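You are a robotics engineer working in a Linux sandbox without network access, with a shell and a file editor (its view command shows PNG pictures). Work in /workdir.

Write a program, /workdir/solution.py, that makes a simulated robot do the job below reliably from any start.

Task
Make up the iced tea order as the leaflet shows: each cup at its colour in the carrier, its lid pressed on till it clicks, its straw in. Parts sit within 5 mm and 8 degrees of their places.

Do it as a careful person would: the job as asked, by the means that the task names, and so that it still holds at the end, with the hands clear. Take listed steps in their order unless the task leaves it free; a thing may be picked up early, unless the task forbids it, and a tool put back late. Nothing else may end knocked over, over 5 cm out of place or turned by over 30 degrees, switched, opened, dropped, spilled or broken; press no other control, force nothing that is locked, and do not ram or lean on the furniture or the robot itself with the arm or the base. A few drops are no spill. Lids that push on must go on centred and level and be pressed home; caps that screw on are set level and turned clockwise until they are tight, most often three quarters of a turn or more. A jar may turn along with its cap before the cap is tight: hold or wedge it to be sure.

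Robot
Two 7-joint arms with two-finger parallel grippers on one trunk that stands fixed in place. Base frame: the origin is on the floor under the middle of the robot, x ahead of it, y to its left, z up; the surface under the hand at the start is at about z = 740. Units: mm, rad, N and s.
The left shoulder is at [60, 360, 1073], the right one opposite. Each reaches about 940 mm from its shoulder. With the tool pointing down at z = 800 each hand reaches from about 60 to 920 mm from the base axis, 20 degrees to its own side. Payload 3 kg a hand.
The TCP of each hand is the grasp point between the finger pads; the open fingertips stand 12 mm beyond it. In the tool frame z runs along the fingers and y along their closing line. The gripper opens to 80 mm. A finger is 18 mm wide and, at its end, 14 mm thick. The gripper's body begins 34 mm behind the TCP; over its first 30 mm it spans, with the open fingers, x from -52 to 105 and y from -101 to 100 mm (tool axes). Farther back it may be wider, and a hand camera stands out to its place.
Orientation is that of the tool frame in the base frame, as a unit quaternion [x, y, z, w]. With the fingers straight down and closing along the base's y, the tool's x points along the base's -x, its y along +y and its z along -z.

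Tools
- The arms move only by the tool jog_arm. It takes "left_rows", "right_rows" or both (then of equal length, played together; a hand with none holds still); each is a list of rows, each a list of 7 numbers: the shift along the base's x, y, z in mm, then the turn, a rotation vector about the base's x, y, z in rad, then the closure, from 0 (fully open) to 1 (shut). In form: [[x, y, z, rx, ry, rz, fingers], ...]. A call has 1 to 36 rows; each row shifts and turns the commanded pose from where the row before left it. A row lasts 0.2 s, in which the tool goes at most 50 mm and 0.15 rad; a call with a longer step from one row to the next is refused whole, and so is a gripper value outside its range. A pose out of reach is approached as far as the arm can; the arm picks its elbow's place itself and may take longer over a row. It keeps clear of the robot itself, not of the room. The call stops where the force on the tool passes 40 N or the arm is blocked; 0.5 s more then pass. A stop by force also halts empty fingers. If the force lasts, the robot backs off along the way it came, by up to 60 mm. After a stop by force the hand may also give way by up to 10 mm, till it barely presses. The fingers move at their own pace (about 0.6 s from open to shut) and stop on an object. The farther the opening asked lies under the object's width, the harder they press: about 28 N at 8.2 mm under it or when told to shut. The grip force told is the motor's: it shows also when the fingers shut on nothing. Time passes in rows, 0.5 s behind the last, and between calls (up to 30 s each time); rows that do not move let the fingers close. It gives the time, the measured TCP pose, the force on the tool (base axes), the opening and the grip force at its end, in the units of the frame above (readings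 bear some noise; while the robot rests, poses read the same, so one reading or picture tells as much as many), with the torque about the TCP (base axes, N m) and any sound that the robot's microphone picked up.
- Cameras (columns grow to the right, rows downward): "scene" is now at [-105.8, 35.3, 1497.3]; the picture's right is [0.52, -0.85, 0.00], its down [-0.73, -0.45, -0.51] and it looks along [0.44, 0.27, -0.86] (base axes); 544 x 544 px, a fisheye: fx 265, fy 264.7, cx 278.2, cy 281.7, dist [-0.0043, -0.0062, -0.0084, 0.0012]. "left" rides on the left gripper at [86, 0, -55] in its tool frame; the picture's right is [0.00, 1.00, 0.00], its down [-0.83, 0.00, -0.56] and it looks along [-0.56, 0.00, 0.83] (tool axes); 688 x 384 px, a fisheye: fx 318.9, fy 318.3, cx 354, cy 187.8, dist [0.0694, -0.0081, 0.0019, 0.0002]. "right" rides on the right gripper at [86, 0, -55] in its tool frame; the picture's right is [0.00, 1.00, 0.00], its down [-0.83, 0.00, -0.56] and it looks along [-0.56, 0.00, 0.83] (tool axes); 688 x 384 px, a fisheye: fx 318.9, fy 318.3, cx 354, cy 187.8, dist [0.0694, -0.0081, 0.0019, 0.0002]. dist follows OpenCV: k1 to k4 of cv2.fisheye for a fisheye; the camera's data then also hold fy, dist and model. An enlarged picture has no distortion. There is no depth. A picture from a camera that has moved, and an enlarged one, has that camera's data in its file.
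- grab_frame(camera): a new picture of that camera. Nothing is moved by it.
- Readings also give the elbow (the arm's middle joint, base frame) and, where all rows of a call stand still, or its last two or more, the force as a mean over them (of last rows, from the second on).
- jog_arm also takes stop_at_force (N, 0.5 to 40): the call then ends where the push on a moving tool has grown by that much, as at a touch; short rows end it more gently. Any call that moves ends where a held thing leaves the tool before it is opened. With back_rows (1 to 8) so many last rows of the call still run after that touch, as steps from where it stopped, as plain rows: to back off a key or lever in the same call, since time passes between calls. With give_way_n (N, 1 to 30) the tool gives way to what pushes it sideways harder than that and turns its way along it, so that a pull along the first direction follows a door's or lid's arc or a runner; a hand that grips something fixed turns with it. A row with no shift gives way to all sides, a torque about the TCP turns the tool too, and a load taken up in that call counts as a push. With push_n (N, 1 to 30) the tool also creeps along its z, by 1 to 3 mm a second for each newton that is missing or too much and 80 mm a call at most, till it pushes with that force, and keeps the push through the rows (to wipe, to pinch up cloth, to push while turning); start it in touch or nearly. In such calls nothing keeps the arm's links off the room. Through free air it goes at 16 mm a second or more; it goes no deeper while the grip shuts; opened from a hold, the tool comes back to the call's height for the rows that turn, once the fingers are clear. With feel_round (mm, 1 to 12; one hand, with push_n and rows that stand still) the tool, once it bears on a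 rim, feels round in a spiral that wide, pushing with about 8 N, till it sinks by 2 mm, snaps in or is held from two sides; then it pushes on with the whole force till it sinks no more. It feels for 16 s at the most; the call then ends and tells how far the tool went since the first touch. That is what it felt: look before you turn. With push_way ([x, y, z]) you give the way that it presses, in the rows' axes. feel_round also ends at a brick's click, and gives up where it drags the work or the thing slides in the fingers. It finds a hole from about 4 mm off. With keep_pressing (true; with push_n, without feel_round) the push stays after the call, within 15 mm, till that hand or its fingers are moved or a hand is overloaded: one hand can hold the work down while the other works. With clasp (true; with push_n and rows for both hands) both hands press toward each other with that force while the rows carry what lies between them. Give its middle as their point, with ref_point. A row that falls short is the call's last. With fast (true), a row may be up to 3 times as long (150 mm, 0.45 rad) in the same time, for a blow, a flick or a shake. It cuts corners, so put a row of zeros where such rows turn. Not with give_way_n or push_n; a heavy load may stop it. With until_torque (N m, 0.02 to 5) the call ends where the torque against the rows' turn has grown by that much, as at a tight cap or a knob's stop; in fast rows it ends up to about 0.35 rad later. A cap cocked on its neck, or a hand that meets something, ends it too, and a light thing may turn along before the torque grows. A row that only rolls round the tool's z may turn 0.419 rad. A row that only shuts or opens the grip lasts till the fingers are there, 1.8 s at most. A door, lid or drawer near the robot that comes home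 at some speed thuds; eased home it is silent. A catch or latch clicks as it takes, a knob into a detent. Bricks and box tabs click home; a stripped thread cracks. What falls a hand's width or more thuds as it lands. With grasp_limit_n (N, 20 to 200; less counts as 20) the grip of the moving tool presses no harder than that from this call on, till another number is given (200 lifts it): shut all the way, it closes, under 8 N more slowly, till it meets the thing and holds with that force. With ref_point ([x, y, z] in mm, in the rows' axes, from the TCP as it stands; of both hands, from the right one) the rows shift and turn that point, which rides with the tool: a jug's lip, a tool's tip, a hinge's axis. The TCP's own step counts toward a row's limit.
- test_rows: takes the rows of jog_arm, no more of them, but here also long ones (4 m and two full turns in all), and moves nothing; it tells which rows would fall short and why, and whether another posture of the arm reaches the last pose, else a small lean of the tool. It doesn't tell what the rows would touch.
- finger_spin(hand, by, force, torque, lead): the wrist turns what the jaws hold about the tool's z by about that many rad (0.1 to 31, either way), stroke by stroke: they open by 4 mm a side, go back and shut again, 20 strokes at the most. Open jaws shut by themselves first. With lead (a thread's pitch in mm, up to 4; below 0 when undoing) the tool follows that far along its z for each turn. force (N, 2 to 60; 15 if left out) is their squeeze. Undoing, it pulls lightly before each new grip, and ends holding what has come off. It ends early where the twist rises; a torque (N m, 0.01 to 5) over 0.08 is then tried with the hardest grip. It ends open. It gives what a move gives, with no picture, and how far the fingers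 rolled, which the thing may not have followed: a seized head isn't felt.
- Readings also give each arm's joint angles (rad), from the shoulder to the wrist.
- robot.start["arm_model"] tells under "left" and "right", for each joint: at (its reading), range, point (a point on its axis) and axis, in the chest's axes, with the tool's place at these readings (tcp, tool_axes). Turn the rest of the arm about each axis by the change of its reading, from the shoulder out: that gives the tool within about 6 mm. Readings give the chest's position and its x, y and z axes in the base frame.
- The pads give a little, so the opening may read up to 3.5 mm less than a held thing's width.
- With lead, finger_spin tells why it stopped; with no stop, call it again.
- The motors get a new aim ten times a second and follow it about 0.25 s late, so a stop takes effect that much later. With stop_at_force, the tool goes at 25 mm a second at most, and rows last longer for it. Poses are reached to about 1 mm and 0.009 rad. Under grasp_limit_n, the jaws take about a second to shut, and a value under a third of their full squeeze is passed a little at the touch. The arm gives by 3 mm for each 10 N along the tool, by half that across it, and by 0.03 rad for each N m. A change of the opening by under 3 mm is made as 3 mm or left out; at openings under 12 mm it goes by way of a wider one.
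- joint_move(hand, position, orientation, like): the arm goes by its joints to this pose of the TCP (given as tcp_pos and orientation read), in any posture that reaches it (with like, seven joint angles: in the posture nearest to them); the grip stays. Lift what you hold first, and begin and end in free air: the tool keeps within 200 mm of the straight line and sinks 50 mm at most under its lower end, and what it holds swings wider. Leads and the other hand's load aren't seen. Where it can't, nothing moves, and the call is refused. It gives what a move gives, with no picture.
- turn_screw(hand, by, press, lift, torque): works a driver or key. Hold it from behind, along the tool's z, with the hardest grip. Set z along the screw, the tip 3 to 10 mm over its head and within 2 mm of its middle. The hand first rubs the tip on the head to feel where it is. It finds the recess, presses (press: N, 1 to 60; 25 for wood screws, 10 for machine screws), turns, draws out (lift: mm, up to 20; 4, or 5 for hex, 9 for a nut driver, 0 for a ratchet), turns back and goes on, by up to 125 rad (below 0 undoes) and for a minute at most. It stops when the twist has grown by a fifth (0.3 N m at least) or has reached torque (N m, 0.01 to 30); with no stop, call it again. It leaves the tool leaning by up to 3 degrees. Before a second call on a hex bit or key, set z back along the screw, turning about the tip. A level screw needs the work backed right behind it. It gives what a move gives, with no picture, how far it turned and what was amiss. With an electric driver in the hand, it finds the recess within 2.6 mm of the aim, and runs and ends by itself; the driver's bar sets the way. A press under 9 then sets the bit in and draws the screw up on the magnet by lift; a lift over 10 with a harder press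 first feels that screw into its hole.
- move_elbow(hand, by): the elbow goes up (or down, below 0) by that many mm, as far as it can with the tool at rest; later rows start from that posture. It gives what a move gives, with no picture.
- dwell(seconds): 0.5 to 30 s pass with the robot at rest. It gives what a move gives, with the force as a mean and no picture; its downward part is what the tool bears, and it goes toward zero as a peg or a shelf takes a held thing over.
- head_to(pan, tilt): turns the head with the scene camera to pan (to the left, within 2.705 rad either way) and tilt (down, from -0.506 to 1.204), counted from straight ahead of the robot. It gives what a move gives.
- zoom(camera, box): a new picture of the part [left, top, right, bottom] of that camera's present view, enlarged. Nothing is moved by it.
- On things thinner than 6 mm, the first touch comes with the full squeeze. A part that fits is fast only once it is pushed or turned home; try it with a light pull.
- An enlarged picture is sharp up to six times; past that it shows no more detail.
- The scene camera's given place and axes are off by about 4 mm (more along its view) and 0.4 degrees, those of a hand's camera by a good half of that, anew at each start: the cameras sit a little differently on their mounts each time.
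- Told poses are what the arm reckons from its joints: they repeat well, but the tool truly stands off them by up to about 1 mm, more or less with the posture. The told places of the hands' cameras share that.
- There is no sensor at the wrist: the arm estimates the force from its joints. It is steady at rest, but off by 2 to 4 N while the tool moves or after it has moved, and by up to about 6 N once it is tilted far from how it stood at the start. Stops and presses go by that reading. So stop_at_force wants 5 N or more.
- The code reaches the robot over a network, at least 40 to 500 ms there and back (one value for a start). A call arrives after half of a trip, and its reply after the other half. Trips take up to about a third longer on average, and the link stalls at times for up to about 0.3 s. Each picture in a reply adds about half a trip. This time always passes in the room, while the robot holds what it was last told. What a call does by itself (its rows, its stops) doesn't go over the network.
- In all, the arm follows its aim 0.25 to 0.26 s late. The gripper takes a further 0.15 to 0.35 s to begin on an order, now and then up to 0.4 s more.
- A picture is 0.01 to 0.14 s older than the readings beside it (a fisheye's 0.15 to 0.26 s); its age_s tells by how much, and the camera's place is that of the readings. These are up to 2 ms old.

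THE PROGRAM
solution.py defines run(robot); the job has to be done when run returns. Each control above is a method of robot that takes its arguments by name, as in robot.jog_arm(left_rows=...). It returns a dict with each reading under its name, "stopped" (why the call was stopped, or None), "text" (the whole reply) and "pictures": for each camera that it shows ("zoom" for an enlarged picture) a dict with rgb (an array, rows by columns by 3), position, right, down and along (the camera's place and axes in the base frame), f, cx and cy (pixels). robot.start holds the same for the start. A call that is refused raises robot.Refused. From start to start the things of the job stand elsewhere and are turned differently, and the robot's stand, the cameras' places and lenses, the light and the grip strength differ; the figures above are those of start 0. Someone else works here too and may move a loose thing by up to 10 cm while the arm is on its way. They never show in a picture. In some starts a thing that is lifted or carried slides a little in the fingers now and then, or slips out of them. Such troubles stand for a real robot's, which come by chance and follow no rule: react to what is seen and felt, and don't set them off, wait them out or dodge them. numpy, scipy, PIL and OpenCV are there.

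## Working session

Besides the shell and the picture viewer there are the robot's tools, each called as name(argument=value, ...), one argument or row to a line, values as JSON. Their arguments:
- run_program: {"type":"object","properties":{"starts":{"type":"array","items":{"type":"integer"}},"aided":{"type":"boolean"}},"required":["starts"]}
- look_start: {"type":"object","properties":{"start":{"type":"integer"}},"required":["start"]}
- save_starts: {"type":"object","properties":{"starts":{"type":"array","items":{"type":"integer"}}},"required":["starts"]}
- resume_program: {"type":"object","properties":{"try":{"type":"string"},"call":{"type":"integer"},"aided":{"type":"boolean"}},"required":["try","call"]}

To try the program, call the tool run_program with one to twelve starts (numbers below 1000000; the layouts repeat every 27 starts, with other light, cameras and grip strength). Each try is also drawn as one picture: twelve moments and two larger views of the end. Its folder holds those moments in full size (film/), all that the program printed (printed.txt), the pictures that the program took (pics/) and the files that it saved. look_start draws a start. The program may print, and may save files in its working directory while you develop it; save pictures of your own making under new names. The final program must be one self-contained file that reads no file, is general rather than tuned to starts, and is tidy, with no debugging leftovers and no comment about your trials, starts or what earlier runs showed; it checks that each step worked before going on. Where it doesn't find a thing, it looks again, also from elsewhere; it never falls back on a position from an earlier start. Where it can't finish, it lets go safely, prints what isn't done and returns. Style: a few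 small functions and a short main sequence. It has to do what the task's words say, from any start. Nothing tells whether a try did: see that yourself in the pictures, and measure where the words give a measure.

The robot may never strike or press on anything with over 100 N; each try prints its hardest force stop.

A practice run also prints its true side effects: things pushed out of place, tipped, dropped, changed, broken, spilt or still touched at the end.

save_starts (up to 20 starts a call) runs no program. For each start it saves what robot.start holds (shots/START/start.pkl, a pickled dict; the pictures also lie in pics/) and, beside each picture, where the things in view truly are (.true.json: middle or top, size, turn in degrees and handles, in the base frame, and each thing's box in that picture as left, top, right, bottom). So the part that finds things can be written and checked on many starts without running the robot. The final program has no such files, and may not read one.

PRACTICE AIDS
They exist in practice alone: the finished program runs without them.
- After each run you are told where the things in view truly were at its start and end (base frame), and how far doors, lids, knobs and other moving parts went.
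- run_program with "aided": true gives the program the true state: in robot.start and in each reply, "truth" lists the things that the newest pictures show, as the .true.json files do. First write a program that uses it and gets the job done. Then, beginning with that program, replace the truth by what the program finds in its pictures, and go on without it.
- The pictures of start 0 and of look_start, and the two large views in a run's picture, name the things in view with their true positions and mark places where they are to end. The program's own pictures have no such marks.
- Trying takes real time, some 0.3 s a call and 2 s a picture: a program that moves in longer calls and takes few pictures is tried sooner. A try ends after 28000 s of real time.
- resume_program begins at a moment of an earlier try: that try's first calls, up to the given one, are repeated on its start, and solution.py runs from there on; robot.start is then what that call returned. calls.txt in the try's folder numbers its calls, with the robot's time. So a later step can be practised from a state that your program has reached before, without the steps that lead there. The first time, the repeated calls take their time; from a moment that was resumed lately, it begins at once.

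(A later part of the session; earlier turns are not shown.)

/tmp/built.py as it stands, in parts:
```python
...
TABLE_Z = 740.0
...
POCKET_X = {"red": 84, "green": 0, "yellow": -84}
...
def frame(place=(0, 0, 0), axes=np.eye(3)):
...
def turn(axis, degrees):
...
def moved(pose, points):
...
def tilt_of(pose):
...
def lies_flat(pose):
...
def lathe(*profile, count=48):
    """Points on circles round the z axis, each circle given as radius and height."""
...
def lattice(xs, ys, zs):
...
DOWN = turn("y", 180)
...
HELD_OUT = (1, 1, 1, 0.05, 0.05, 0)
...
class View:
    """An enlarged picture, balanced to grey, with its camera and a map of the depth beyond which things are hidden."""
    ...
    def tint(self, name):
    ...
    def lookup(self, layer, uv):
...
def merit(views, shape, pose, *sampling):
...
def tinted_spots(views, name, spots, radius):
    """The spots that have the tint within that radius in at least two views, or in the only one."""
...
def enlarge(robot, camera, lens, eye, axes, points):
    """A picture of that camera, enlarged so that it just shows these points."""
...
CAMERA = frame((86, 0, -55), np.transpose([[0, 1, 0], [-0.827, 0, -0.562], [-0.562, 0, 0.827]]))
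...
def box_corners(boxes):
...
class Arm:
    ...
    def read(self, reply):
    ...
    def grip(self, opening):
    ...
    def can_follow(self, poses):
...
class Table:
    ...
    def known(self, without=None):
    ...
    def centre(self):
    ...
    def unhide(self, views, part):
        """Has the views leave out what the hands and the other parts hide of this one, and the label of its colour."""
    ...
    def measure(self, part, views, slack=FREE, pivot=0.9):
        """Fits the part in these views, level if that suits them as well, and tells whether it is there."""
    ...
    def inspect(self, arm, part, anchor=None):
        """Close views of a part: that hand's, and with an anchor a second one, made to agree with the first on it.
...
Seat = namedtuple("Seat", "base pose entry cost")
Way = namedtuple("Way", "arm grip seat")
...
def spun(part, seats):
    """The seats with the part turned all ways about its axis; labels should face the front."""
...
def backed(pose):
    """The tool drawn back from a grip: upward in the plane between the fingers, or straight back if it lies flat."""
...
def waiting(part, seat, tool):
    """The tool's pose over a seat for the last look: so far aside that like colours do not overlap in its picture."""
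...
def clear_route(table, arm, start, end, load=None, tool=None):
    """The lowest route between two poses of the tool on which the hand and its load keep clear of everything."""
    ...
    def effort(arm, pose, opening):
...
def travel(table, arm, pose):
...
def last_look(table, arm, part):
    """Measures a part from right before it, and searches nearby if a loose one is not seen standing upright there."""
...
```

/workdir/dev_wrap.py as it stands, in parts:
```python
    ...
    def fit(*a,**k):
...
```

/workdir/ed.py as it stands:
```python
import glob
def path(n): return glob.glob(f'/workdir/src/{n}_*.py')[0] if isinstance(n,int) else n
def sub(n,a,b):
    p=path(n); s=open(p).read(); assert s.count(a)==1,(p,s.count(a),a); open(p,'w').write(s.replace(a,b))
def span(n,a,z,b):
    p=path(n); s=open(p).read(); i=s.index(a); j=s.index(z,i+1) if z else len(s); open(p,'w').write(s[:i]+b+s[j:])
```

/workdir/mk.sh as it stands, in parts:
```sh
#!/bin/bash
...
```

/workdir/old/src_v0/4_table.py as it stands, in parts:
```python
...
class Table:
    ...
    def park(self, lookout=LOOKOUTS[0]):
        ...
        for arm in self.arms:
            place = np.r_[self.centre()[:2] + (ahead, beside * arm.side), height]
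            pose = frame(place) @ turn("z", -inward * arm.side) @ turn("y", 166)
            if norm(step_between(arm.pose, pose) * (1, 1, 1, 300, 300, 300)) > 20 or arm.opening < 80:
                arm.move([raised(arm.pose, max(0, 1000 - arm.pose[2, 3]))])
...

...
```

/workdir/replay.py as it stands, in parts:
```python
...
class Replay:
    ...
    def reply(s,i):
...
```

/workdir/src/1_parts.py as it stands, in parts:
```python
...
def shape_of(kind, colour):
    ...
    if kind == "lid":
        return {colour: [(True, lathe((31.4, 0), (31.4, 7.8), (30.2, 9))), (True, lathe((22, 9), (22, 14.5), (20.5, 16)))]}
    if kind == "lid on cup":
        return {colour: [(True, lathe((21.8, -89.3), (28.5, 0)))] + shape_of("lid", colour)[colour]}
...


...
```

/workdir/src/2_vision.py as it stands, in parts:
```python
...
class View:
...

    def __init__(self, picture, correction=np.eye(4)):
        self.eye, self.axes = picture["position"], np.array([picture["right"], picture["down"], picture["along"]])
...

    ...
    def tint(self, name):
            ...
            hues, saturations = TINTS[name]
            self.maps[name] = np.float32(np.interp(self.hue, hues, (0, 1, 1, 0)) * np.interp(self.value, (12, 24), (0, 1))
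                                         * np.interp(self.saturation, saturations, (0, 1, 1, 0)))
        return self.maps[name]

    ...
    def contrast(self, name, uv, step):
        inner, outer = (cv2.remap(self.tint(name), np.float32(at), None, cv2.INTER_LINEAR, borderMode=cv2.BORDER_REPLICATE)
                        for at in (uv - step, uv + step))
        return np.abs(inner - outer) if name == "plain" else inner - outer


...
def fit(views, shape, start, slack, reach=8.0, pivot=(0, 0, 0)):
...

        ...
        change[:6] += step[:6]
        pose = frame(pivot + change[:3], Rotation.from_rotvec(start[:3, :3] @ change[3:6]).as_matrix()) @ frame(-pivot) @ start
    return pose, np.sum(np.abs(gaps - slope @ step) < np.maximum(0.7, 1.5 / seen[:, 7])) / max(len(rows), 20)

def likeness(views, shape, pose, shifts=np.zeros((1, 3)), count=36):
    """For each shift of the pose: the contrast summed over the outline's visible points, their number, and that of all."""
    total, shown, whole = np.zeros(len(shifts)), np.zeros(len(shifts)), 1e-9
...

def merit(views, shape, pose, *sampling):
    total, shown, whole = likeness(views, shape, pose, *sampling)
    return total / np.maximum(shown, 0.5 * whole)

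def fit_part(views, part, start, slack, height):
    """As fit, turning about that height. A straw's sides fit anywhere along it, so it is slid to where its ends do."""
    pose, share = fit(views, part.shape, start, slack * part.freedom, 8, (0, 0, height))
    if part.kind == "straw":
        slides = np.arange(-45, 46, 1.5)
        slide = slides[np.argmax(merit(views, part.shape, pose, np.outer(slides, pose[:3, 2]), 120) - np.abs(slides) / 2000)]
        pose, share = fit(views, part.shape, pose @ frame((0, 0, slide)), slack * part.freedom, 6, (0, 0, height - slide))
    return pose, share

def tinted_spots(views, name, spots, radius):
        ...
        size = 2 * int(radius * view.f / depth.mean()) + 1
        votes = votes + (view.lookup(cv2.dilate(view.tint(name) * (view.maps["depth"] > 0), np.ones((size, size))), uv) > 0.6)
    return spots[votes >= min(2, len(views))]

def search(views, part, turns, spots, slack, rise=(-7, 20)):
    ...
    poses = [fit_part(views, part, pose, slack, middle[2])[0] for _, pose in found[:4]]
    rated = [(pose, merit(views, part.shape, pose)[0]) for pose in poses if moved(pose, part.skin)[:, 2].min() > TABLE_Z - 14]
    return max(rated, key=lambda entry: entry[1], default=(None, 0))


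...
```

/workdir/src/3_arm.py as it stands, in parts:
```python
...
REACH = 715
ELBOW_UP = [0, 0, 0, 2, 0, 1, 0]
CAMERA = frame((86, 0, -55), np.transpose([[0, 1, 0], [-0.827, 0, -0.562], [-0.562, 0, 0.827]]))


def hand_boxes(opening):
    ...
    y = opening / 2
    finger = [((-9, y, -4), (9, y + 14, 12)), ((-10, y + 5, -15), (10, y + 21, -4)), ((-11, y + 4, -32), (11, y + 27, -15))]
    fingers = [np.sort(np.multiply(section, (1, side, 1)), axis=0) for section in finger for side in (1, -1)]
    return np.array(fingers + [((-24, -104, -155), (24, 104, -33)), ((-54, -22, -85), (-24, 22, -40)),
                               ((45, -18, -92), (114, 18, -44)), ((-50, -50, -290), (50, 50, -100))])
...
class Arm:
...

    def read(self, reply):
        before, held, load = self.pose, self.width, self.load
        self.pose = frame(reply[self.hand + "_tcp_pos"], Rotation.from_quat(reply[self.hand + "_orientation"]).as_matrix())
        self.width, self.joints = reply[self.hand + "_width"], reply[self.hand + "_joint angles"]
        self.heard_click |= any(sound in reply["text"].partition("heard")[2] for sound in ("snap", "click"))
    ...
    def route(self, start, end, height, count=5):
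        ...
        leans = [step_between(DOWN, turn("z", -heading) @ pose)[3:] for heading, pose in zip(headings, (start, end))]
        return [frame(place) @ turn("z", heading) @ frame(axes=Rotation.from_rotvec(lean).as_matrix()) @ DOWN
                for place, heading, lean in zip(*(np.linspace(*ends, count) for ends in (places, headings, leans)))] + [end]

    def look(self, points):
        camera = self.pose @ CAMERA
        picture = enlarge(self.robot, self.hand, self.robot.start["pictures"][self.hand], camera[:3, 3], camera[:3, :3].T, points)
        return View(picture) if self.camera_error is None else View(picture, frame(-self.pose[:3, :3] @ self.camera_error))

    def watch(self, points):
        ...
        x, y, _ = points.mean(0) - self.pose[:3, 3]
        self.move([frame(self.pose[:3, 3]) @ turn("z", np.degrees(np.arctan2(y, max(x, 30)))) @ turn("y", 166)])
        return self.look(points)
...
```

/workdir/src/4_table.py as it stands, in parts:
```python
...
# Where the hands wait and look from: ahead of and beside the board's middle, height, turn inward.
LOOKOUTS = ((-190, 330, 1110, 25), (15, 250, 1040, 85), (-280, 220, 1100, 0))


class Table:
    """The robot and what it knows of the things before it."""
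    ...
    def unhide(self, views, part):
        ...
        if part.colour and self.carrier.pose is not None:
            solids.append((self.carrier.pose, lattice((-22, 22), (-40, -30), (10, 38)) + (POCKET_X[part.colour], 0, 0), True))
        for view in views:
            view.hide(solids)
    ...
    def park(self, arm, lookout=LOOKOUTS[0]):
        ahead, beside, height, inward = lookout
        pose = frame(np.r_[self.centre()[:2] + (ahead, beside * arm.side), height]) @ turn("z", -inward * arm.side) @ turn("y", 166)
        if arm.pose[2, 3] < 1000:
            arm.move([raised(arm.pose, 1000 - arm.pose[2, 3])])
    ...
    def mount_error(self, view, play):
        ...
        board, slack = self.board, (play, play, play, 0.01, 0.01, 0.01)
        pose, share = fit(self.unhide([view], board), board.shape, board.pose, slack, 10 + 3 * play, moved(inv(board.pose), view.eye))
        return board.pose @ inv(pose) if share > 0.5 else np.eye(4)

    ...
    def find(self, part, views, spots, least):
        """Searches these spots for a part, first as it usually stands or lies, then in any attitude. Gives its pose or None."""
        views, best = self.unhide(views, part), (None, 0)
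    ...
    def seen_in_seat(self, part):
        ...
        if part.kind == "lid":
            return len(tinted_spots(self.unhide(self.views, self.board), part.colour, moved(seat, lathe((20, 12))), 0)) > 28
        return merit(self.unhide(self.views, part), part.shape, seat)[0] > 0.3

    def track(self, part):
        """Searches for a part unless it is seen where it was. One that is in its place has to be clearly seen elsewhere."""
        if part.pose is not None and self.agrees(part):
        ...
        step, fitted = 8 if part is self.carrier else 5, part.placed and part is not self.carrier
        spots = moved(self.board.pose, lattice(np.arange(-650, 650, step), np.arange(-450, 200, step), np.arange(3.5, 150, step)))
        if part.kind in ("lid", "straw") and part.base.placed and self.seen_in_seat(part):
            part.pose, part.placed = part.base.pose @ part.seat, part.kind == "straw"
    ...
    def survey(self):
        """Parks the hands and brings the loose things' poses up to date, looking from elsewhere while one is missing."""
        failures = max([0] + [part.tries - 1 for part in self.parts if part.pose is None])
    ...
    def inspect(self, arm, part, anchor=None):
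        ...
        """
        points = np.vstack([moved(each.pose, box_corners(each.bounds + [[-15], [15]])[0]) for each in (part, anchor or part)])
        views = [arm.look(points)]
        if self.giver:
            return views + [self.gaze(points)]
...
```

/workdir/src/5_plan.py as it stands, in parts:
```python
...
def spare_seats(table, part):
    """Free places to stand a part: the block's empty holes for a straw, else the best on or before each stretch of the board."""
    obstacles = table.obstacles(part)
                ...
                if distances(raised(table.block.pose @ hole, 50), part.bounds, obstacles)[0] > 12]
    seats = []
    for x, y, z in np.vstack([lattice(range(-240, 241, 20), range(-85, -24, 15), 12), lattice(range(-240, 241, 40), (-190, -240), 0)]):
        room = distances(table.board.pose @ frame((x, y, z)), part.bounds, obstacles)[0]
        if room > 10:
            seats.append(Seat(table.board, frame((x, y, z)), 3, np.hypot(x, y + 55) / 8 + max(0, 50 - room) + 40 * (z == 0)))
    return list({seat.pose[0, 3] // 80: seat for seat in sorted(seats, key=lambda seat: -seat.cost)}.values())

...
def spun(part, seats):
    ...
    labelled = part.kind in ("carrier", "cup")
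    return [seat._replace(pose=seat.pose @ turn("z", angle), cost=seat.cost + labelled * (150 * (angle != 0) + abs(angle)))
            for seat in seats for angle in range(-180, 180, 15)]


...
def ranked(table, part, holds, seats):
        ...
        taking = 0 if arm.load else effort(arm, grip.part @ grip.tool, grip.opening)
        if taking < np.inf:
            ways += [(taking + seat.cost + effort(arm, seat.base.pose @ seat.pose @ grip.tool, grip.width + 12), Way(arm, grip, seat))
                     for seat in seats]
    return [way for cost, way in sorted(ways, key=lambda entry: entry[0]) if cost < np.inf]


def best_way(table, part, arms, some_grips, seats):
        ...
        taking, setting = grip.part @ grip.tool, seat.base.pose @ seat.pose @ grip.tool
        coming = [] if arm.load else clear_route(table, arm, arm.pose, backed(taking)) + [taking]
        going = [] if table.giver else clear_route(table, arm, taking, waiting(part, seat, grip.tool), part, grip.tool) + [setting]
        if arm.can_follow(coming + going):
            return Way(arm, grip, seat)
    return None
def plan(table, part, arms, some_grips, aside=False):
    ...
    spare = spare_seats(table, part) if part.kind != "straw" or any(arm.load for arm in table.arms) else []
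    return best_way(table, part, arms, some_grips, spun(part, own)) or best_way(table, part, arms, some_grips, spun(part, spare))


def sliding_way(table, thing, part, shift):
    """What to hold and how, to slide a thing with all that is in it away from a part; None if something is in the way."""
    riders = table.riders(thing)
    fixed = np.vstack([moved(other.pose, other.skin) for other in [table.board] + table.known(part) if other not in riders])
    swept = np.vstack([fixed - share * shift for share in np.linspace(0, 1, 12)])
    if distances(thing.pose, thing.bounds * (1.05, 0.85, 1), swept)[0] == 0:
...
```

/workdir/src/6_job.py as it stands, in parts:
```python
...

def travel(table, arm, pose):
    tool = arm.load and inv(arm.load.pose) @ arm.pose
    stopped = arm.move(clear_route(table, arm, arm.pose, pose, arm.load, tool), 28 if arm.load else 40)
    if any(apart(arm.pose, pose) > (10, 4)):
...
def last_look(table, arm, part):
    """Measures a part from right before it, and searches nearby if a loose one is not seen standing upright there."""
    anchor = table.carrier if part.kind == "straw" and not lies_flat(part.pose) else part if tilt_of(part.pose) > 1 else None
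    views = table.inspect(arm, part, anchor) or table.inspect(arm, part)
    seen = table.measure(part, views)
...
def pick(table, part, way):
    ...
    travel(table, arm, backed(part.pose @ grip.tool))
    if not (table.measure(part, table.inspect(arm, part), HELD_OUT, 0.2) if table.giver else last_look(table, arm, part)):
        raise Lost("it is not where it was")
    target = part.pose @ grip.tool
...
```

```bash
cd /workdir && python3 - <<'E'
from ed import *
sub(1,'''        return {colour: [(True, lathe((31.4, 0), (31.4, 7.8), (30.2, 9))), (True, lathe((22, 9), (22, 14.5), (20.5, 16)))]}
''','''        skirt, boss = lathe((31.4, 0), (31.4, 7.8), (30.2, 9)), lathe((22, 9), (22, 14.5), (20.5, 16))
        return {colour: [(True, skirt), (True, boss)]}
''')
sub(2,'''            self.maps[name] = np.float32(np.interp(self.hue, hues, (0, 1, 1, 0)) * np.interp(self.value, (12, 24), (0, 1))
                                         * np.interp(self.saturation, saturations, (0, 1, 1, 0)))
''','''            match = np.interp(self.hue, hues, (0, 1, 1, 0)) * np.interp(self.saturation, saturations, (0, 1, 1, 0))
            self.maps[name] = np.float32(match * np.interp(self.value, (12, 24), (0, 1)))
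''')
sub(2,'''        inner, outer = (cv2.remap(self.tint(name), np.float32(at), None, cv2.INTER_LINEAR, borderMode=cv2.BORDER_REPLICATE)
''','''        layer = self.tint(name)
        inner, outer = (cv2.remap(layer, np.float32(at), None, cv2.INTER_LINEAR, borderMode=cv2.BORDER_REPLICATE)
''')
sub(2,'''        pose = frame(pivot + change[:3], Rotation.from_rotvec(start[:3, :3] @ change[3:6]).as_matrix()) @ frame(-pivot) @ start
''','''        axes = Rotation.from_rotvec(start[:3, :3] @ change[3:6]).as_matrix()
        pose = frame(pivot + change[:3], axes) @ frame(-pivot) @ start
''')
sub(2,'''"""For each shift of the pose: the contrast summed over the outline's visible points, their number, and that of all."""''','''"""For each shift of the pose: the contrast summed over the visible outline points, their count, and that of all."""''')
sub(2,'''def merit(views, shape, pose, *sampling):
''','''def merit(views, shape, pose, *sampling):
    """How well the pictures show the shape in that pose, from 0 to 1."""
''')
sub(2,'''    pose, share = fit(views, part.shape, start, slack * part.freedom, 8, (0, 0, height))
''','''    slack = slack * part.freedom
    pose, share = fit(views, part.shape, start, slack, 8, (0, 0, height))
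''')
sub(2,'''        slide = slides[np.argmax(merit(views, part.shape, pose, np.outer(slides, pose[:3, 2]), 120) - np.abs(slides) / 2000)]
        pose, share = fit(views, part.shape, pose @ frame((0, 0, slide)), slack * part.freedom, 6, (0, 0, height - slide))
''','''        merits = merit(views, part.shape, pose, np.outer(slides, pose[:3, 2]), 120)
        slide = slides[np.argmax(merits - np.abs(slides) / 2000)]
        pose, share = fit(views, part.shape, pose @ frame((0, 0, slide)), slack, 6, (0, 0, height - slide))
''')
sub(2,'''        votes = votes + (view.lookup(cv2.dilate(view.tint(name) * (view.maps["depth"] > 0), np.ones((size, size))), uv) > 0.6)
''','''        patches = cv2.dilate(view.tint(name) * (view.maps["depth"] > 0), np.ones((size, size)))
        votes = votes + (view.lookup(patches, uv) > 0.6)
''')
sub(2,'''    rated = [(pose, merit(views, part.shape, pose)[0]) for pose in poses if moved(pose, part.skin)[:, 2].min() > TABLE_Z - 14]
''','''    rated = [(pose, merit(views, part.shape, pose)[0]) for pose in poses
             if moved(pose, part.skin)[:, 2].min() > TABLE_Z - 14]
''')
sub(3,'''    finger = [((-9, y, -4), (9, y + 14, 12)), ((-10, y + 5, -15), (10, y + 21, -4)), ((-11, y + 4, -32), (11, y + 27, -15))]
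''','''    finger = [((-9, y, -4), (9, y + 14, 12)), ((-10, y + 5, -15), (10, y + 21, -4)),
              ((-11, y + 4, -32), (11, y + 27, -15))]
''')
sub(3,'''        self.pose = frame(reply[self.hand + "_tcp_pos"], Rotation.from_quat(reply[self.hand + "_orientation"]).as_matrix())
''','''        axes = Rotation.from_quat(reply[self.hand + "_orientation"]).as_matrix()
        self.pose = frame(reply[self.hand + "_tcp_pos"], axes)
''')
sub(3,'''    def read(self, reply):
''','''    def read(self, reply):
        """Takes in a reply's readings and sounds, and raises Trouble if the load is gone."""
''')
sub(3,'''        return [frame(place) @ turn("z", heading) @ frame(axes=Rotation.from_rotvec(lean).as_matrix()) @ DOWN
                for place, heading, lean in zip(*(np.linspace(*ends, count) for ends in (places, headings, leans)))] + [end]
''','''        stages = zip(*(np.linspace(*ends, count) for ends in (places, headings, leans)))
        return [frame(place) @ turn("z", heading) @ frame(axes=Rotation.from_rotvec(lean).as_matrix()) @ DOWN
                for place, heading, lean in stages] + [end]
''')
sub(3,'''        camera = self.pose @ CAMERA
        picture = enlarge(self.robot, self.hand, self.robot.start["pictures"][self.hand], camera[:3, 3], camera[:3, :3].T, points)
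        return View(picture) if self.camera_error is None else View(picture, frame(-self.pose[:3, :3] @ self.camera_error))
''','''        camera, lens = self.pose @ CAMERA, self.robot.start["pictures"][self.hand]
        correction = frame() if self.camera_error is None else frame(-self.pose[:3, :3] @ self.camera_error)
        return View(enlarge(self.robot, self.hand, lens, camera[:3, 3], camera[:3, :3].T, points), correction)
''')
sub(2,'def __init__(self, picture, correction=np.eye(4)):','def __init__(self, picture, correction):')
sub(3,'''@ turn("y", 166)])''','''@ LOOKING])''')
sub(3,'''ELBOW_UP = [0, 0, 0, 2, 0, 1, 0]
''','''ELBOW_UP = [0, 0, 0, 2, 0, 1, 0]
LOOKING = turn("y", 166)
''')
sub(4,'''            solids.append((self.carrier.pose, lattice((-22, 22), (-40, -30), (10, 38)) + (POCKET_X[part.colour], 0, 0), True))
''','''            label = lattice((-22, 22), (-40, -30), (10, 38)) + (POCKET_X[part.colour], 0, 0)
            solids.append((self.carrier.pose, label, True))
''')
sub(4,'''        pose = frame(np.r_[self.centre()[:2] + (ahead, beside * arm.side), height]) @ turn("z", -inward * arm.side) @ turn("y", 166)
''','''        place = np.r_[self.centre()[:2] + (ahead, beside * arm.side), height]
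        pose = frame(place) @ turn("z", -inward * arm.side) @ LOOKING
''')
sub(4,'''        pose, share = fit(self.unhide([view], board), board.shape, board.pose, slack, 10 + 3 * play, moved(inv(board.pose), view.eye))
''','''        pivot = moved(inv(board.pose), view.eye)
        pose, share = fit(self.unhide([view], board), board.shape, board.pose, slack, 10 + 3 * play, pivot)
''')
sub(4,'''"""Searches these spots for a part, first as it usually stands or lies, then in any attitude. Gives its pose or None."""''','''"""Searches the spots for a part, first as it usually stands or lies, then in any attitude; None if not seen."""''')
sub(4,'''        spots = moved(self.board.pose, lattice(np.arange(-650, 650, step), np.arange(-450, 200, step), np.arange(3.5, 150, step)))
''','''        spots = moved(self.board.pose, lattice(*(np.arange(*ends, step) for ends in SEARCHED)))
''')
sub(4,'''(-280, 220, 1100, 0))
''','''(-280, 220, 1100, 0))
# The space, along the board's axes, in which parts are searched for.
SEARCHED = ((-650, 650), (-450, 200), (3.5, 150))
''')
sub(4,'''            return len(tinted_spots(self.unhide(self.views, self.board), part.colour, moved(seat, lathe((20, 12))), 0)) > 28
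''','''            mouth = moved(seat, lathe((20, 12)))
            return len(tinted_spots(self.unhide(self.views, self.board), part.colour, mouth, 0)) > 0.6 * len(mouth)
''')
sub(4,'''One that is in its place has to be clearly seen elsewhere."""''','''A fitted one has to be clearly seen elsewhere."""''')
sub(4,'''"""Parks the hands and brings the loose things' poses up to date, looking from elsewhere while one is missing."""''','''"""Parks the hands and updates the loose things' poses, looking from elsewhere while one is missing."""''')
sub(4,'''        points = np.vstack([moved(each.pose, box_corners(each.bounds + [[-15], [15]])[0]) for each in (part, anchor or part)])
''','''        points = np.vstack([moved(each.pose, box_corners(each.bounds + [[-15], [15]])[0])
                            for each in (part, anchor or part)])
''')
sub(5,'''"""Free places to stand a part: the block's empty holes for a straw, else the best on or before each stretch of the board."""''','''"""Free places to stand a part: for a straw the block's empty holes, else the best in each stretch of the board."""''')
sub(5,'''    seats = []
    for x, y, z in np.vstack([lattice(range(-240, 241, 20), range(-85, -24, 15), 12), lattice(range(-240, 241, 40), (-190, -240), 0)]):
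''','''    on_board = lattice(range(-240, 241, 20), range(-85, -24, 15), 12)
    before_board = lattice(range(-240, 241, 40), (-190, -240), 0)
    seats = []
    for x, y, z in np.vstack([on_board, before_board]):
''')
sub(5,'''            seats.append(Seat(table.board, frame((x, y, z)), 3, np.hypot(x, y + 55) / 8 + max(0, 50 - room) + 40 * (z == 0)))
''','''            cost = np.hypot(x, y + 55) / 8 + max(0, 50 - room) + 40 * (z == 0)
            seats.append(Seat(table.board, frame((x, y, z)), 3, cost))
''')
sub(5,'''    return [seat._replace(pose=seat.pose @ turn("z", angle), cost=seat.cost + labelled * (150 * (angle != 0) + abs(angle)))
            for seat in seats for angle in range(-180, 180, 15)]
''','''    costs = {angle: 150 + abs(angle) if labelled and angle else 0 for angle in range(-180, 180, 15)}
    return [seat._replace(pose=seat.pose @ turn("z", angle), cost=seat.cost + cost)
            for seat in seats for angle, cost in costs.items()]
''')
sub(5,'''        if taking < np.inf:
            ways += [(taking + seat.cost + effort(arm, seat.base.pose @ seat.pose @ grip.tool, grip.width + 12), Way(arm, grip, seat))
                     for seat in seats]
''','''        if taking < np.inf:
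            for seat in seats:
                setting = effort(arm, seat.base.pose @ seat.pose @ grip.tool, grip.width + 12)
                ways.append((taking + seat.cost + setting, Way(arm, grip, seat)))
''')
sub(5,'''        coming = [] if arm.load else clear_route(table, arm, arm.pose, backed(taking)) + [taking]
        going = [] if table.giver else clear_route(table, arm, taking, waiting(part, seat, grip.tool), part, grip.tool) + [setting]
        if arm.can_follow(coming + going):
''','''        poses = [] if arm.load else clear_route(table, arm, arm.pose, backed(taking)) + [taking]
        if not table.giver:
            poses += clear_route(table, arm, taking, waiting(part, seat, grip.tool), part, grip.tool) + [setting]
        if arm.can_follow(poses):
''')
sub(5,'''    return best_way(table, part, arms, some_grips, spun(part, own)) or best_way(table, part, arms, some_grips, spun(part, spare))
''','''    return (best_way(table, part, arms, some_grips, spun(part, own))
            or best_way(table, part, arms, some_grips, spun(part, spare)))
''')
sub(5,'''"""What to hold and how, to slide a thing with all that is in it away from a part; None if something is in the way."""''','''"""What to hold and how, to slide a thing and its riders away from a part; None if something is in the way."""''')
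sub(5,'''    fixed = np.vstack([moved(other.pose, other.skin) for other in [table.board] + table.known(part) if other not in riders])
''','''    others = [other for other in [table.board] + table.known(part) if other not in riders]
    fixed = np.vstack([moved(other.pose, other.skin) for other in others])
''')
sub(6,'''    anchor = table.carrier if part.kind == "straw" and not lies_flat(part.pose) else part if tilt_of(part.pose) > 1 else None
''','''    anchor = part if tilt_of(part.pose) > 1 else None
    if part.kind == "straw" and not lies_flat(part.pose):
        anchor = table.carrier
''')
sub(6,'''    if not (table.measure(part, table.inspect(arm, part), HELD_OUT, 0.2) if table.giver else last_look(table, arm, part)):
''','''    seen = table.measure(part, table.inspect(arm, part), HELD_OUT, 0.2) if table.giver else last_look(table, arm, part)
    if not seen:
''')
sub(6,'''def travel(table, arm, pose):
''','''def travel(table, arm, pose):
    """Takes the hand, with what it holds, to that pose over all that stands in between."""
''')
E
./mk.sh; awk 'length>120 {print FILENAME": "FNR": "length": "$0}' src/*.py; timeout 300 python3 t6.py 0 8 | tail -30; ./mk.sh dev_wrap.py dev_drop.py
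```

```text
1229 solution.py
== 0
  carrier       left  take h49 l0 c35/68 set h0 l0 c23/68 cpu 5.2
  red cup       left  take h92 l46 c15/19 set h-90 l40 c34/11 cpu 0.7
  green cup     left  take h-23 l4 c14/46 set h-90 l0 c119/156 board [  25. -170.  230.] spin 0 cpu 0.2
  green cup     right take h77 l82 c29/44 set h75 l8 c71/51 board [240. -85.  12.] spin 0 cpu 1.7
  yellow cup    left  take h-45 l0 c54/60 set h-45 l0 c20/23 cpu 1.0
  red lid       left  take h-33 l0 c10/24 set h-30 l0 c4/49 cpu 2.1
  green lid     right take h16 l25 c10/16 set h45 l25 c5/28 cpu 0.5
  yellow lid    right take h54 l30 c10/18 set h45 l30 c5/25 cpu 0.7
  red straw     left  take h-30 l6 c14/26 set h-30 l6 c27/70 cpu 1.0
  green straw   left  take h-45 l12 c17/18 set h-15 l12 c26/28 cpu 1.1
  yellow straw  left  take h-15 l6 c90/24 set h-15 l6 c27/26 cpu 1.0
The order is made up.
== 8
1342 solution.pyTraceback (most recent call last):
  File "/workdir/t6.py", line 46, in <module>
    print('==',n); TH=truth(n); R=Fake(n); S.run(R)
                                           ~~~~~^^^
  File "/tmp/built.py", line 1226, in run
    while part := next_part(table):
                  ~~~~~~~~~^^^^^^^
  File "/tmp/built.py", line 1210, in next_part
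    table.survey()
    ~~~~~~~~~~~~^^
  File "/workdir/t6.py", line 28, in survey
    x=TH[name(p)]; tilt=x['tilt'] if x['tilt']>60 else 0
      ~~^^^^^^^^^
KeyError: 'wooden straw block'
```

run_program(
  starts=[55,71,74,57,60,66],
  aided=true,
)

```text
start 55: the program ran to its end; ended at 1343 s after 579 calls; force stops 0; side effects: none; picture: runs/027_start55/film.png
truly, at the start (base frame, mm): pulp cup carrier middle [598.0, 38.0, 771.0], turned 136.0 degrees; yellow tea cup middle [792.0, 234.0, 800.0], turned -119.0 degrees; yellow straw middle [768.0, 71.0, 832.0], turned -89.0 degrees; green tea cup middle [700.0, 401.0, 800.0], turned -12.0 degrees; green straw middle [770.0, 21.0, 832.0], turned -89.0 degrees; red tea cup middle [662.0, 220.0, 800.0], turned -15.0 degrees; red straw middle [767.0, 121.0, 832.0], turned -89.0 degrees; yellow cup lid middle [722.0, -231.0, 760.0], turned 41.0 degrees; green cup lid middle [795.0, -117.0, 760.0], turned 0.0 degrees; red cup lid middle [611.0, -126.0, 760.0], turned 87.0 degrees; grey prep board middle [693.0, 69.0, 746.0], turned -89.0 degrees; wooden straw block middle [768.0, 71.0, 768.0], turned -89.0 degrees
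truly, at the end (base frame, mm): pulp cup carrier middle [663.0, 297.0, 771.0], turned -90.0 degrees; yellow tea cup middle [664.0, 382.0, 804.0], turned -89.0 degrees; yellow straw middle [675.0, 468.0, 774.0], turned 67.0 degrees; green tea cup middle [664.0, 296.0, 804.0], turned -90.0 degrees; green straw middle [664.0, 296.0, 835.0], turned -180.0 degrees; red tea cup middle [664.0, 214.0, 804.0], turned -88.0 degrees; red straw middle [664.0, 214.0, 835.0], turned 105.0 degrees; yellow cup lid middle [664.0, 382.0, 853.0], turned 104.0 degrees; green cup lid middle [664.0, 296.0, 853.0], turned 71.0 degrees; red cup lid middle [664.0, 214.0, 853.0], turned 76.0 degrees
red cup: it slipped out of the fingers
yellow cup: it is not where it was
yellow cup: it slipped out of the fingers
green lid: it slipped out of the fingers
green lid: no hand could get at it
yellow lid: it slipped out of the fingers
red straw: it slipped out of the fingers
red straw: the other hand cannot take it over
red straw: the other hand cannot take it over
green straw: it slipped out of the fingers
yellow straw: it slipped out of the fingers
yellow straw: it lies otherwise than it seemed
yellow straw: it lies otherwise than it seemed
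yellow straw: it lies otherwise than it seemed
yellow straw: it lies otherwise than it seemed
yellow straw: it lies otherwise than it seemed
yellow straw: it lies otherwise than it seemed
yellow straw: it lies otherwise than it seemed
yellow straw: it lies otherwise than it seemed
yellow straw: it lies otherwise than it seemed
yellow straw: it lies otherwise than it seemed
yellow straw: it lies otherwise than it seemed
Not done: yellow straw
calls 579 cpu 333

start 71: the program ran to its end; ended at 491 s after 257 calls; force stops 0; side effects: none; picture: runs/027_start71/film.png
truly, at the start (base frame, mm): pulp cup carrier middle [630.0, 101.0, 771.0], turned -89.0 degrees; yellow tea cup middle [780.0, 230.0, 800.0], turned -116.0 degrees; yellow straw middle [760.0, 102.0, 832.0], turned -89.0 degrees; green tea cup middle [694.0, 442.0, 800.0], turned 42.0 degrees; green straw middle [761.0, 52.0, 832.0], turned -89.0 degrees; red tea cup middle [568.0, 313.0, 800.0], turned -18.0 degrees; red straw middle [760.0, 152.0, 832.0], turned -89.0 degrees; yellow cup lid middle [737.0, -145.0, 760.0], turned 12.0 degrees; green cup lid middle [755.0, -50.0, 760.0], turned 168.0 degrees; red cup lid middle [569.0, -97.0, 760.0], turned 31.0 degrees; grey prep board middle [685.0, 101.0, 746.0], turned -89.0 degrees; wooden straw block middle [760.0, 102.0, 768.0], turned -89.0 degrees; iced tea leaflet middle [953.0, 76.0, 873.0], turned -86.0 degrees
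truly, at the end (base frame, mm): pulp cup carrier middle [632.0, 101.0, 771.0], turned -89.0 degrees; yellow tea cup middle [632.0, 185.0, 804.0], turned -90.0 degrees; yellow straw middle [632.0, 185.0, 835.0], turned -89.0 degrees; green tea cup middle [633.0, 102.0, 804.0], turned -89.0 degrees; green straw middle [633.0, 102.0, 835.0], turned -88.0 degrees; red tea cup middle [634.0, 18.0, 804.0], turned -89.0 degrees; red straw middle [633.0, 18.0, 835.0], turned -88.0 degrees; yellow cup lid middle [632.0, 185.0, 853.0], turned 40.0 degrees; green cup lid middle [633.0, 102.0, 853.0], turned 178.0 degrees; red cup lid middle [634.0, 18.0, 853.0], turned 32.0 degrees
green cup: it slipped out of the fingers
The order is made up.
calls 257 cpu 84

start 74: the program ran to its end; ended at 1035 s after 530 calls; force stops 0; side effects: none; picture: runs/027_start74/film.png
truly, at the start (base frame, mm): pulp cup carrier middle [685.0, 206.0, 771.0], turned -94.0 degrees; yellow tea cup middle [798.0, 328.0, 800.0], turned -125.0 degrees; yellow straw middle [815.0, 198.0, 832.0], turned -94.0 degrees; green tea cup middle [765.0, 428.0, 800.0], turned -8.0 degrees; green straw middle [812.0, 148.0, 832.0], turned -94.0 degrees; red tea cup middle [547.0, 418.0, 765.0], turned -98.0 degrees; red straw middle [818.0, 248.0, 832.0], turned -94.0 degrees; yellow cup lid middle [742.0, -160.0, 760.0], turned 135.0 degrees; green cup lid middle [851.0, 41.0, 760.0], turned 67.0 degrees; red cup lid middle [673.0, 25.0, 760.0], turned 176.0 degrees; grey prep board middle [740.0, 203.0, 746.0], turned -94.0 degrees
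truly, at the end (base frame, mm): pulp cup carrier middle [692.0, -31.0, 771.0], turned -96.0 degrees; yellow tea cup middle [701.0, 53.0, 804.0], turned -97.0 degrees; yellow straw middle [701.0, 53.0, 835.0], turned -109.0 degrees; green tea cup middle [692.0, -32.0, 804.0], turned -96.0 degrees; green straw middle [689.0, -34.0, 835.0], turned -34.0 degrees; red tea cup middle [684.0, -116.0, 804.0], turned -100.0 degrees; red straw middle [684.0, -115.0, 835.0], turned -70.0 degrees; yellow cup lid middle [701.0, 53.0, 853.0], turned 114.0 degrees; green cup lid middle [692.0, -32.0, 853.0], turned 19.0 degrees; red cup lid middle [684.0, -116.0, 853.0], turned -150.0 degrees
red cup: it slipped out of the fingers
green cup: it slipped out of the fingers
yellow lid: it slipped out of the fingers
yellow lid: it lies otherwise than it seemed
yellow lid: it slipped out of the fingers
yellow lid: no hand could get at it
yellow lid: it lies otherwise than it seemed
yellow lid: no hand could get at it
yellow lid: it lies otherwise than it seemed
yellow straw: it slipped out of the fingers
yellow straw: no hand could get at it
The order is made up.
calls 530 cpu 231

start 57: the program ran to its end; ended at 684 s after 362 calls; force stops 0; side effects: none; picture: runs/027_start57/film.png
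truly, at the start (base frame, mm): pulp cup carrier middle [587.0, 132.0, 771.0], turned 21.0 degrees; yellow tea cup middle [795.0, 293.0, 800.0], turned 59.0 degrees; yellow straw middle [777.0, 111.0, 832.0], turned -90.0 degrees; green tea cup middle [711.0, 442.0, 800.0], turned 27.0 degrees; green straw middle [777.0, 61.0, 832.0], turned -90.0 degrees; red tea cup middle [639.0, 285.0, 800.0], turned -63.0 degrees; red straw middle [778.0, 161.0, 832.0], turned -90.0 degrees; yellow cup lid middle [697.0, -218.0, 760.0], turned 44.0 degrees; green cup lid middle [782.0, -24.0, 760.0], turned 91.0 degrees; red cup lid middle [573.0, -126.0, 760.0], turned 11.0 degrees; grey prep board middle [702.0, 111.0, 746.0], turned -90.0 degrees; wooden straw block middle [777.0, 111.0, 768.0], turned -90.0 degrees
truly, at the end (base frame, mm): pulp cup carrier middle [659.0, 68.0, 771.0], turned -91.0 degrees; yellow tea cup middle [662.0, 151.0, 804.0], turned -93.0 degrees; yellow straw middle [661.0, 152.0, 835.0], turned -56.0 degrees; green tea cup middle [660.0, 69.0, 804.0], turned -91.0 degrees; green straw middle [660.0, 69.0, 835.0], turned -77.0 degrees; red tea cup middle [658.0, -15.0, 804.0], turned -91.0 degrees; red straw middle [658.0, -15.0, 835.0], turned 154.0 degrees; yellow cup lid middle [662.0, 151.0, 853.0], turned 70.0 degrees; green cup lid middle [660.0, 69.0, 853.0], turned 89.0 degrees; red cup lid middle [658.0, -15.0, 853.0], turned 20.0 degrees
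red cup: it slipped out of the fingers
green cup: it slipped out of the fingers
yellow cup: it slipped out of the fingers
red straw: it slipped out of the fingers
yellow straw: it slipped out of the fingers
yellow straw: it lies otherwise than it seemed
The order is made up.
calls 362 cpu 133

start 60: the program ran to its end; ended at 1960 s after 677 calls; force stops 0; side effects: none; picture: runs/027_start60/film.png
truly, at the start (base frame, mm): pulp cup carrier middle [542.0, 16.0, 771.0], turned 51.0 degrees; yellow tea cup middle [722.0, 202.0, 800.0], turned -60.0 degrees; yellow straw middle [710.0, 59.0, 832.0], turned -87.0 degrees; green tea cup middle [650.0, 404.0, 800.0], turned -29.0 degrees; green straw middle [713.0, 9.0, 832.0], turned -87.0 degrees; red tea cup middle [602.0, 266.0, 800.0], turned 86.0 degrees; red straw middle [707.0, 109.0, 832.0], turned -87.0 degrees; yellow cup lid middle [652.0, -244.0, 760.0], turned -87.0 degrees; green cup lid middle [726.0, -125.0, 760.0], turned -27.0 degrees; red cup lid middle [619.0, -164.0, 760.0], turned -164.0 degrees; grey prep board middle [635.0, 55.0, 746.0], turned -87.0 degrees
truly, at the end (base frame, mm): pulp cup carrier middle [558.0, 284.0, 771.0], turned -88.0 degrees; yellow tea cup middle [555.0, 369.0, 804.0], turned -88.0 degrees; yellow straw middle [555.0, 369.0, 835.0], turned -55.0 degrees; green tea cup middle [559.0, 283.0, 804.0], turned -88.0 degrees; green straw middle [629.0, 265.0, 756.0], turned 0.0 degrees; red tea cup middle [562.0, 200.0, 804.0], turned -87.0 degrees; red straw middle [563.0, 200.0, 835.0], turned -58.0 degrees; yellow cup lid middle [555.0, 369.0, 853.0], turned -63.0 degrees; green cup lid middle [559.0, 283.0, 853.0], turned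 -52.0 degrees; red cup lid middle [562.0, 200.0, 853.0], turned 161.0 degrees
red cup: it slipped out of the fingers
red cup: it lies otherwise than it seemed
green cup: it slipped out of the fingers
yellow cup: it slipped out of the fingers
green lid: it slipped out of the fingers
green lid: no hand could get at it
yellow lid: it slipped out of the fingers
red straw: it slipped out of the fingers
red straw: it lies otherwise than it seemed
red straw: it lies otherwise than it seemed
green straw: it slipped out of the fingers
green straw: no hand could get at it
green straw: no hand could get at it
red straw: it lies otherwise than it seemed
red straw: it lies otherwise than it seemed
red straw: it lies otherwise than it seemed
green straw: no hand could get at it
green straw: no hand could get at it
green straw: no hand could get at it
red straw: it lies otherwise than it seemed
red straw: it lies otherwise than it seemed
red straw: it lies otherwise than it seemed
green straw: no hand could get at it
green straw: no hand could get at it
green straw: no hand could get at it
red straw: it lies otherwise than it seemed
red straw: it lies otherwise than it seemed
red straw: it lies otherwise than it seemed
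green straw: no hand could get at it
green straw: no hand could get at it
green straw: no hand could get at it
Not done: red straw, green straw
calls 677 cpu 868

start 66: the program ran to its end; ended at 505 s after 294 calls; force stops 0; side effects: none; picture: runs/027_start66/film.png
truly, at the start (base frame, mm): pulp cup carrier middle [524.0, 63.0, 771.0], turned -43.0 degrees; yellow tea cup middle [710.0, 240.0, 800.0], turned -120.0 degrees; yellow straw middle [705.0, 56.0, 832.0], turned -89.0 degrees; green tea cup middle [650.0, 418.0, 800.0], turned -60.0 degrees; green straw middle [706.0, 6.0, 832.0], turned -89.0 degrees; red tea cup middle [554.0, 237.0, 800.0], turned 116.0 degrees; red straw middle [704.0, 106.0, 832.0], turned -89.0 degrees; yellow cup lid middle [684.0, -235.0, 760.0], turned 39.0 degrees; green cup lid middle [750.0, -102.0, 760.0], turned -155.0 degrees; red cup lid middle [557.0, -136.0, 760.0], turned 164.0 degrees; grey prep board middle [630.0, 55.0, 746.0], turned -89.0 degrees; wooden straw block middle [705.0, 56.0, 768.0], turned -89.0 degrees; cucumber round middle [789.0, -160.0, 1466.0], turned -86.0 degrees; cucumber round middle [789.0, -250.0, 1466.0], turned -89.0 degrees
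truly, at the end (base frame, mm): pulp cup carrier middle [577.0, 56.0, 771.0], turned -89.0 degrees; yellow tea cup middle [577.0, 141.0, 804.0], turned -89.0 degrees; yellow straw middle [577.0, 140.0, 835.0], turned -88.0 degrees; green tea cup middle [578.0, 56.0, 804.0], turned -89.0 degrees; green straw middle [578.0, 55.0, 835.0], turned -88.0 degrees; red tea cup middle [580.0, -27.0, 804.0], turned -90.0 degrees; red straw middle [580.0, -28.0, 835.0], turned -89.0 degrees; yellow cup lid middle [577.0, 141.0, 853.0], turned 68.0 degrees; green cup lid middle [578.0, 56.0, 853.0], turned -98.0 degrees; red cup lid middle [580.0, -27.0, 853.0], turned 146.0 degrees
red cup: it slipped out of the fingers
green cup: it slipped out of the fingers
The order is made up.
calls 294 cpu 114
```

```bash
cd /workdir && n=$(grep -n "DROP yellow straw" runs/027_start55/trace.txt | cut -d: -f1); tail -n +$n runs/027_start55/trace.txt | grep -v zoom | cut -c1-170 | head -40; echo; n=$(grep -n "DROP red straw" runs/027_start60/trace.txt | cut -d: -f1); tail -n +$n runs/027_start60/trace.txt | grep -v zoom | cut -c1-170 | head -24; echo;  grep -n "yellow lid" runs/027_start74/trace.txt | cut -c1-170 | head -40
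```

```text
DROP yellow straw 13 [694.6, 379.9, 1026.2] 0.0
PRINT yellow straw: it slipped out of the fingers
#389 t885.2 left {'grasp_limit_n': 22} [694.6, 379.9, 1026.2] F [-0.1, -1.2, -2.1] w 28.0 []
  found yellow straw [673.2, 465.0, 775.1] t65.1 s-74 [0.82] | err [-1.8, -3.0, 1.1] T t114 y67.0 cpu 1.6
  no way yellow straw 24 cpu 0.3
  no way yellow straw 0 cpu 0.0
PLAN yellow straw left take h-78 l10 set h-89 l15 board [ -30. -170.  230.] spin -180 cpu 1.3
  measure yellow straw 1 0.99  [675.2, 464.6, 765.6] t58.7 s102 | err [0.2, -3.4, -8.4] T t114 y67.0
  align yellow straw 0.00 FAIL [-0. -0. -0.]
  align yellow straw 0.15 FAIL [-2.4 -3.4 -4.5]
  measure yellow straw 1 0.99  [675.2, 464.6, 765.6] t58.8 s102 | err [0.2, -3.4, -8.4] T t114 y67.0
PRINT yellow straw: it lies otherwise than it seemed
  found yellow straw [673.3, 465.2, 775.5] t64.8 s-74 [0.84] | err [-1.7, -2.8, 1.5] T t114 y67.0 cpu 1.7
  no way yellow straw 24 cpu 0.3
  no way yellow straw 0 cpu 0.0
PLAN yellow straw left take h-79 l10 set h-89 l15 board [ -30. -170.  230.] spin -180 cpu 1.4
  measure yellow straw 1 0.95  [675.2, 464.7, 765.8] t58.7 s102 | err [0.2, -3.3, -8.2] T t114 y67.0
  align yellow straw 0.00 FAIL [0. 0. 0.]
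  align yellow straw 0.15 FAIL [-2.3 -3.1 -4.2]
  measure yellow straw 1 0.95  [675.2, 464.7, 765.7] t58.7 s102 | err [0.2, -3.3, -8.3] T t114 y67.0
PRINT yellow straw: it lies otherwise than it seemed
  found yellow straw [673.0, 465.2, 775.6] t64.7 s-74 [0.83] | err [-2.0, -2.8, 1.6] T t114 y67.0 cpu 1.4
  no way red straw 24 cpu 0.2
  no way red straw 0 cpu 0.0
PLAN red straw left take h-188 l16 set h-89 l15 board [ -30. -170.  230.] spin -180 cpu 0.7
  measure red straw 1 1.00  [785.0, 187.9, 751.3] t86.2 s-8 | err [1.0, -1.1, -4.7] T t90 y-98.0
  align red straw 0.20 FAIL [-2.3  0.2 -2.1]
  align red straw 0.98  [-3.9  2.8 -4.3]
  measure red straw 2 0.99  [785.0, 187.9, 751.5] t86.5 s-8 | err [1.0, -1.1, -4.5] T t90 y-98.0
#428 t1003.9 left {'stop_at_force': 6} [800.2, 185.4, 766.8] F [1.2, -0.4, 0.0] w 22.0 []
  feel 0.7 [ 0.2 -0.4  0.5]
#429 t1006.2 left {'grasp_limit_n': 22} [800.2, 185.3, 766.8] F [1.1, -0.4, 0.1] w 6.6 []
  no way red straw 24 cpu 0.2
  no way red straw 72 cpu 0.2
  no way red straw 24 cpu 1.2
#431 right hand would fall short: row 5, 6 (row 5: the arm would meet the other arm; short by 19.0 mm and 0.087 rad; another posture of the arm reaches the last pose)
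#432 right hand would fall short: row 5, 6 (row 5: the arm would meet the other arm; short by 25.0 mm and 0.105 rad; another posture of the arm reaches the last pose)
#433 right hand would fall short: row 5 (row 5: the arm would meet the other arm; short by 10.0 mm and 0.052 rad; another posture of the arm reaches the last pose)
#434 right hand would fall short: row 5, 6 (row 5: the arm would meet the other arm; short by 25.0 mm and 0.14 rad; another posture of the arm reaches the last pose)
#435 right hand would fall short: row 5, 6 (row 5: the arm would meet the other arm; short by 37.0 mm and 0.157 rad; another posture of the arm reaches the last pose)

DROP red straw 2 [563.8, 200.2, 1013.9] 0.0
PRINT red straw: it slipped out of the fingers
#298 t598.3 left {'grasp_limit_n': 22} [563.8, 200.2, 1013.9] F [-2.1, -2.6, 1.0] w 28.2 []
  measure red lid 1 0.99  [562.2, 201.2, 853.3] t0.0 s-87 | err [0.2, 1.2, 0.3] T t0 y161.0
  align red lid 0.90  [-0.8  1.2  3.8]
  measure red straw 2 0.44 FAIL [562.3, 200.7, 835.0] t0.0 s-87 | err [-0.7, 1.7, 0.0] T t4 y-58.0
CONFIRM red straw False None 
  found red straw None None  cpu 11.1
  found red straw [555.8, 212.4, 880.0] t55.7 s-81 [0.47] | err [-7.2, 13.4, 45.0] T t4 y-58.0 cpu 8.2
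PLAN red straw left take h-82 l26 set h-12 l30 red lid [  0.   0. -85.] spin -105 cpu 2.0
  measure carrier 1 0.93  [558.6, 284.5, 771.0] t0.0 s-88 | err [0.6, 1.5, -0.0] T t0 y-88.0
  align carrier 0.94  [-1.8 -3.3  6.6]
  measure red straw 2 0.59  [565.8, 219.7, 866.0] t41.5 s90 | err [2.8, 20.7, 31.0] T t4 y-58.0
PRINT red straw: it lies otherwise than it seemed
  found red straw None None  cpu 11.9
  found red straw [556.3, 209.8, 880.2] t55.2 s-81 [0.48] | err [-6.7, 10.8, 45.2] T t4 y-58.0 cpu 9.2
PLAN red straw left take h-82 l25 set h-13 l30 red lid [  0.   0. -85.] spin -105 cpu 2.1
  measure carrier 1 0.92  [558.6, 284.6, 771.0] t0.0 s-88 | err [0.6, 1.6, -0.0] T t0 y-88.0
  align carrier 0.94  [-1.3 -3.2  6.3]
  measure red straw 2 0.59  [565.6, 219.4, 867.7] t42.8 s90 | err [2.6, 20.4, 32.7] T t4 y-58.0
PRINT red straw: it lies otherwise than it seemed
  found red straw None None  cpu 12.0
  found red straw [555.7, 212.3, 879.8] t55.9 s-82 [0.45] | err [-7.3, 13.3, 44.8] T t4 y-58.0 cpu 8.0
PLAN green straw left take h-45 l0 set h-28 l0 green lid [  0.   0. -85.] spin 105 cpu 1.6

14:  found yellow lid [739.1, -160.1, 760.0] t0.0 s-102 [0.9] | err [-2.9, -0.1, 0.0] T t0 y135.0 cpu 0.9
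178:PLAN yellow lid left take h-72 l30 set h-101 l30 yellow cup [ 0.  0. 89.] spin -30 cpu 3.6
180:  measure yellow lid 1 1.00  [741.1, -159.4, 757.7] t0.0 s-102 | err [-0.9, 0.6, -2.3] T t0 y135.0
184:PLAN yellow lid left held set h19 l30 yellow cup [ 0.  0. 89.] spin 90 cpu 0.4
186:DROP yellow lid 27 [750.8, 297.8, 936.7] 1.1
187:PRINT yellow lid: it slipped out of the fingers
192:  found yellow lid [801.2, 322.8, 771.3] t0.0 s-0 [0.6] | err [-6.8, 1.8, 11.3] T t180 y-1.0 cpu 0.7
193:PLAN yellow lid left take h-120 l10 set h-56 l10 yellow cup [ 0.  0. 89.] spin 165 cpu 0.7
195:  measure yellow lid 1 0.93  [807.4, 321.3, 766.9] t0.0 s-0 | err [-0.6, 0.3, 6.9] T t180 y-1.0
196:PRINT yellow lid: it lies otherwise than it seemed
200:  no way yellow lid 24 cpu 0.0
201:  no way yellow lid 168 cpu 0.0
202:PLAN yellow lid left take h62 l10 set h-80 l80 board [ 104. -170.  230.] spin 45 cpu 0.7
204:  measure yellow lid 1 1.00  [808.0, 320.8, 760.0] t179.0 s99 | err [-0.0, -0.2, 0.0] T t180 y-1.0
206:  align yellow lid 0.95  [1.8 1.8 2.4]
207:  measure yellow lid 2 1.00  [808.0, 320.8, 760.0] t179.4 s116 | err [-0.0, -0.2, 0.0] T t180 y-1.0
211:  no way yellow lid 24 cpu 0.2
212:PLAN yellow lid right take h112 l81 set h41 l10 board [220. -55.  12.] spin -30 cpu 2.2
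215:  measure yellow lid 2 0.72  [554.0, 103.2, 969.0] t89.4 s-47 | err [-2.0, 1.2, 0.0] T t89 y175.0
220:  no way yellow lid 24 cpu 0.0
221:PLAN yellow lid right held set h41 l10 board [220. -55.  12.] spin -30 cpu 0.2
223:  measure yellow lid 1 1.00  [664.8, -13.0, 824.9] t0.0 s-123 | err [-1.2, 1.0, -0.1] T t1 y48.0
232:PLAN yellow lid left take h-54 l0 set h-2 l0 yellow cup [ 0.  0. 89.] spin 30 cpu 1.8
234:  measure yellow lid 1 0.99  [664.8, -14.2, 759.2] t0.0 s-123 | err [-0.2, 0.8, -0.8] T t0 y48.0
238:PLAN yellow lid left held set h-1 l0 yellow cup [ 0.  0. 89.] spin 30 cpu 0.2
240:PRINT yellow lid: it slipped out of the fingers
245:  found yellow lid None None  cpu 1.7
249:  found yellow lid [770.2, 228.6, 795.5] t0.0 s-51 [0.85] | err [-3.8, -1.4, 7.5] T t174 y76.0 cpu 0.9
250:  no way yellow lid 24 cpu 0.6
251:  no way yellow lid 168 cpu 0.6
252:  no way yellow lid 72 cpu 0.0
253:  no way yellow lid 72 cpu 0.0
266:PRINT yellow lid: no hand could get at it
271:  found yellow lid [772.5, 96.5, 767.1] t0.0 s51 [0.91] | err [-5.5, 1.5, 7.1] T t180 y-65.0 cpu 1.0
272:  no way yellow lid 24 cpu 0.6
273:  no way yellow lid 168 cpu 0.7
274:  no way yellow lid 72 cpu 0.0
275:  no way yellow lid 72 cpu 0.0
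279:PRINT yellow lid: it lies otherwise than it seemed
283:  no way yellow lid 24 cpu 0.6
```

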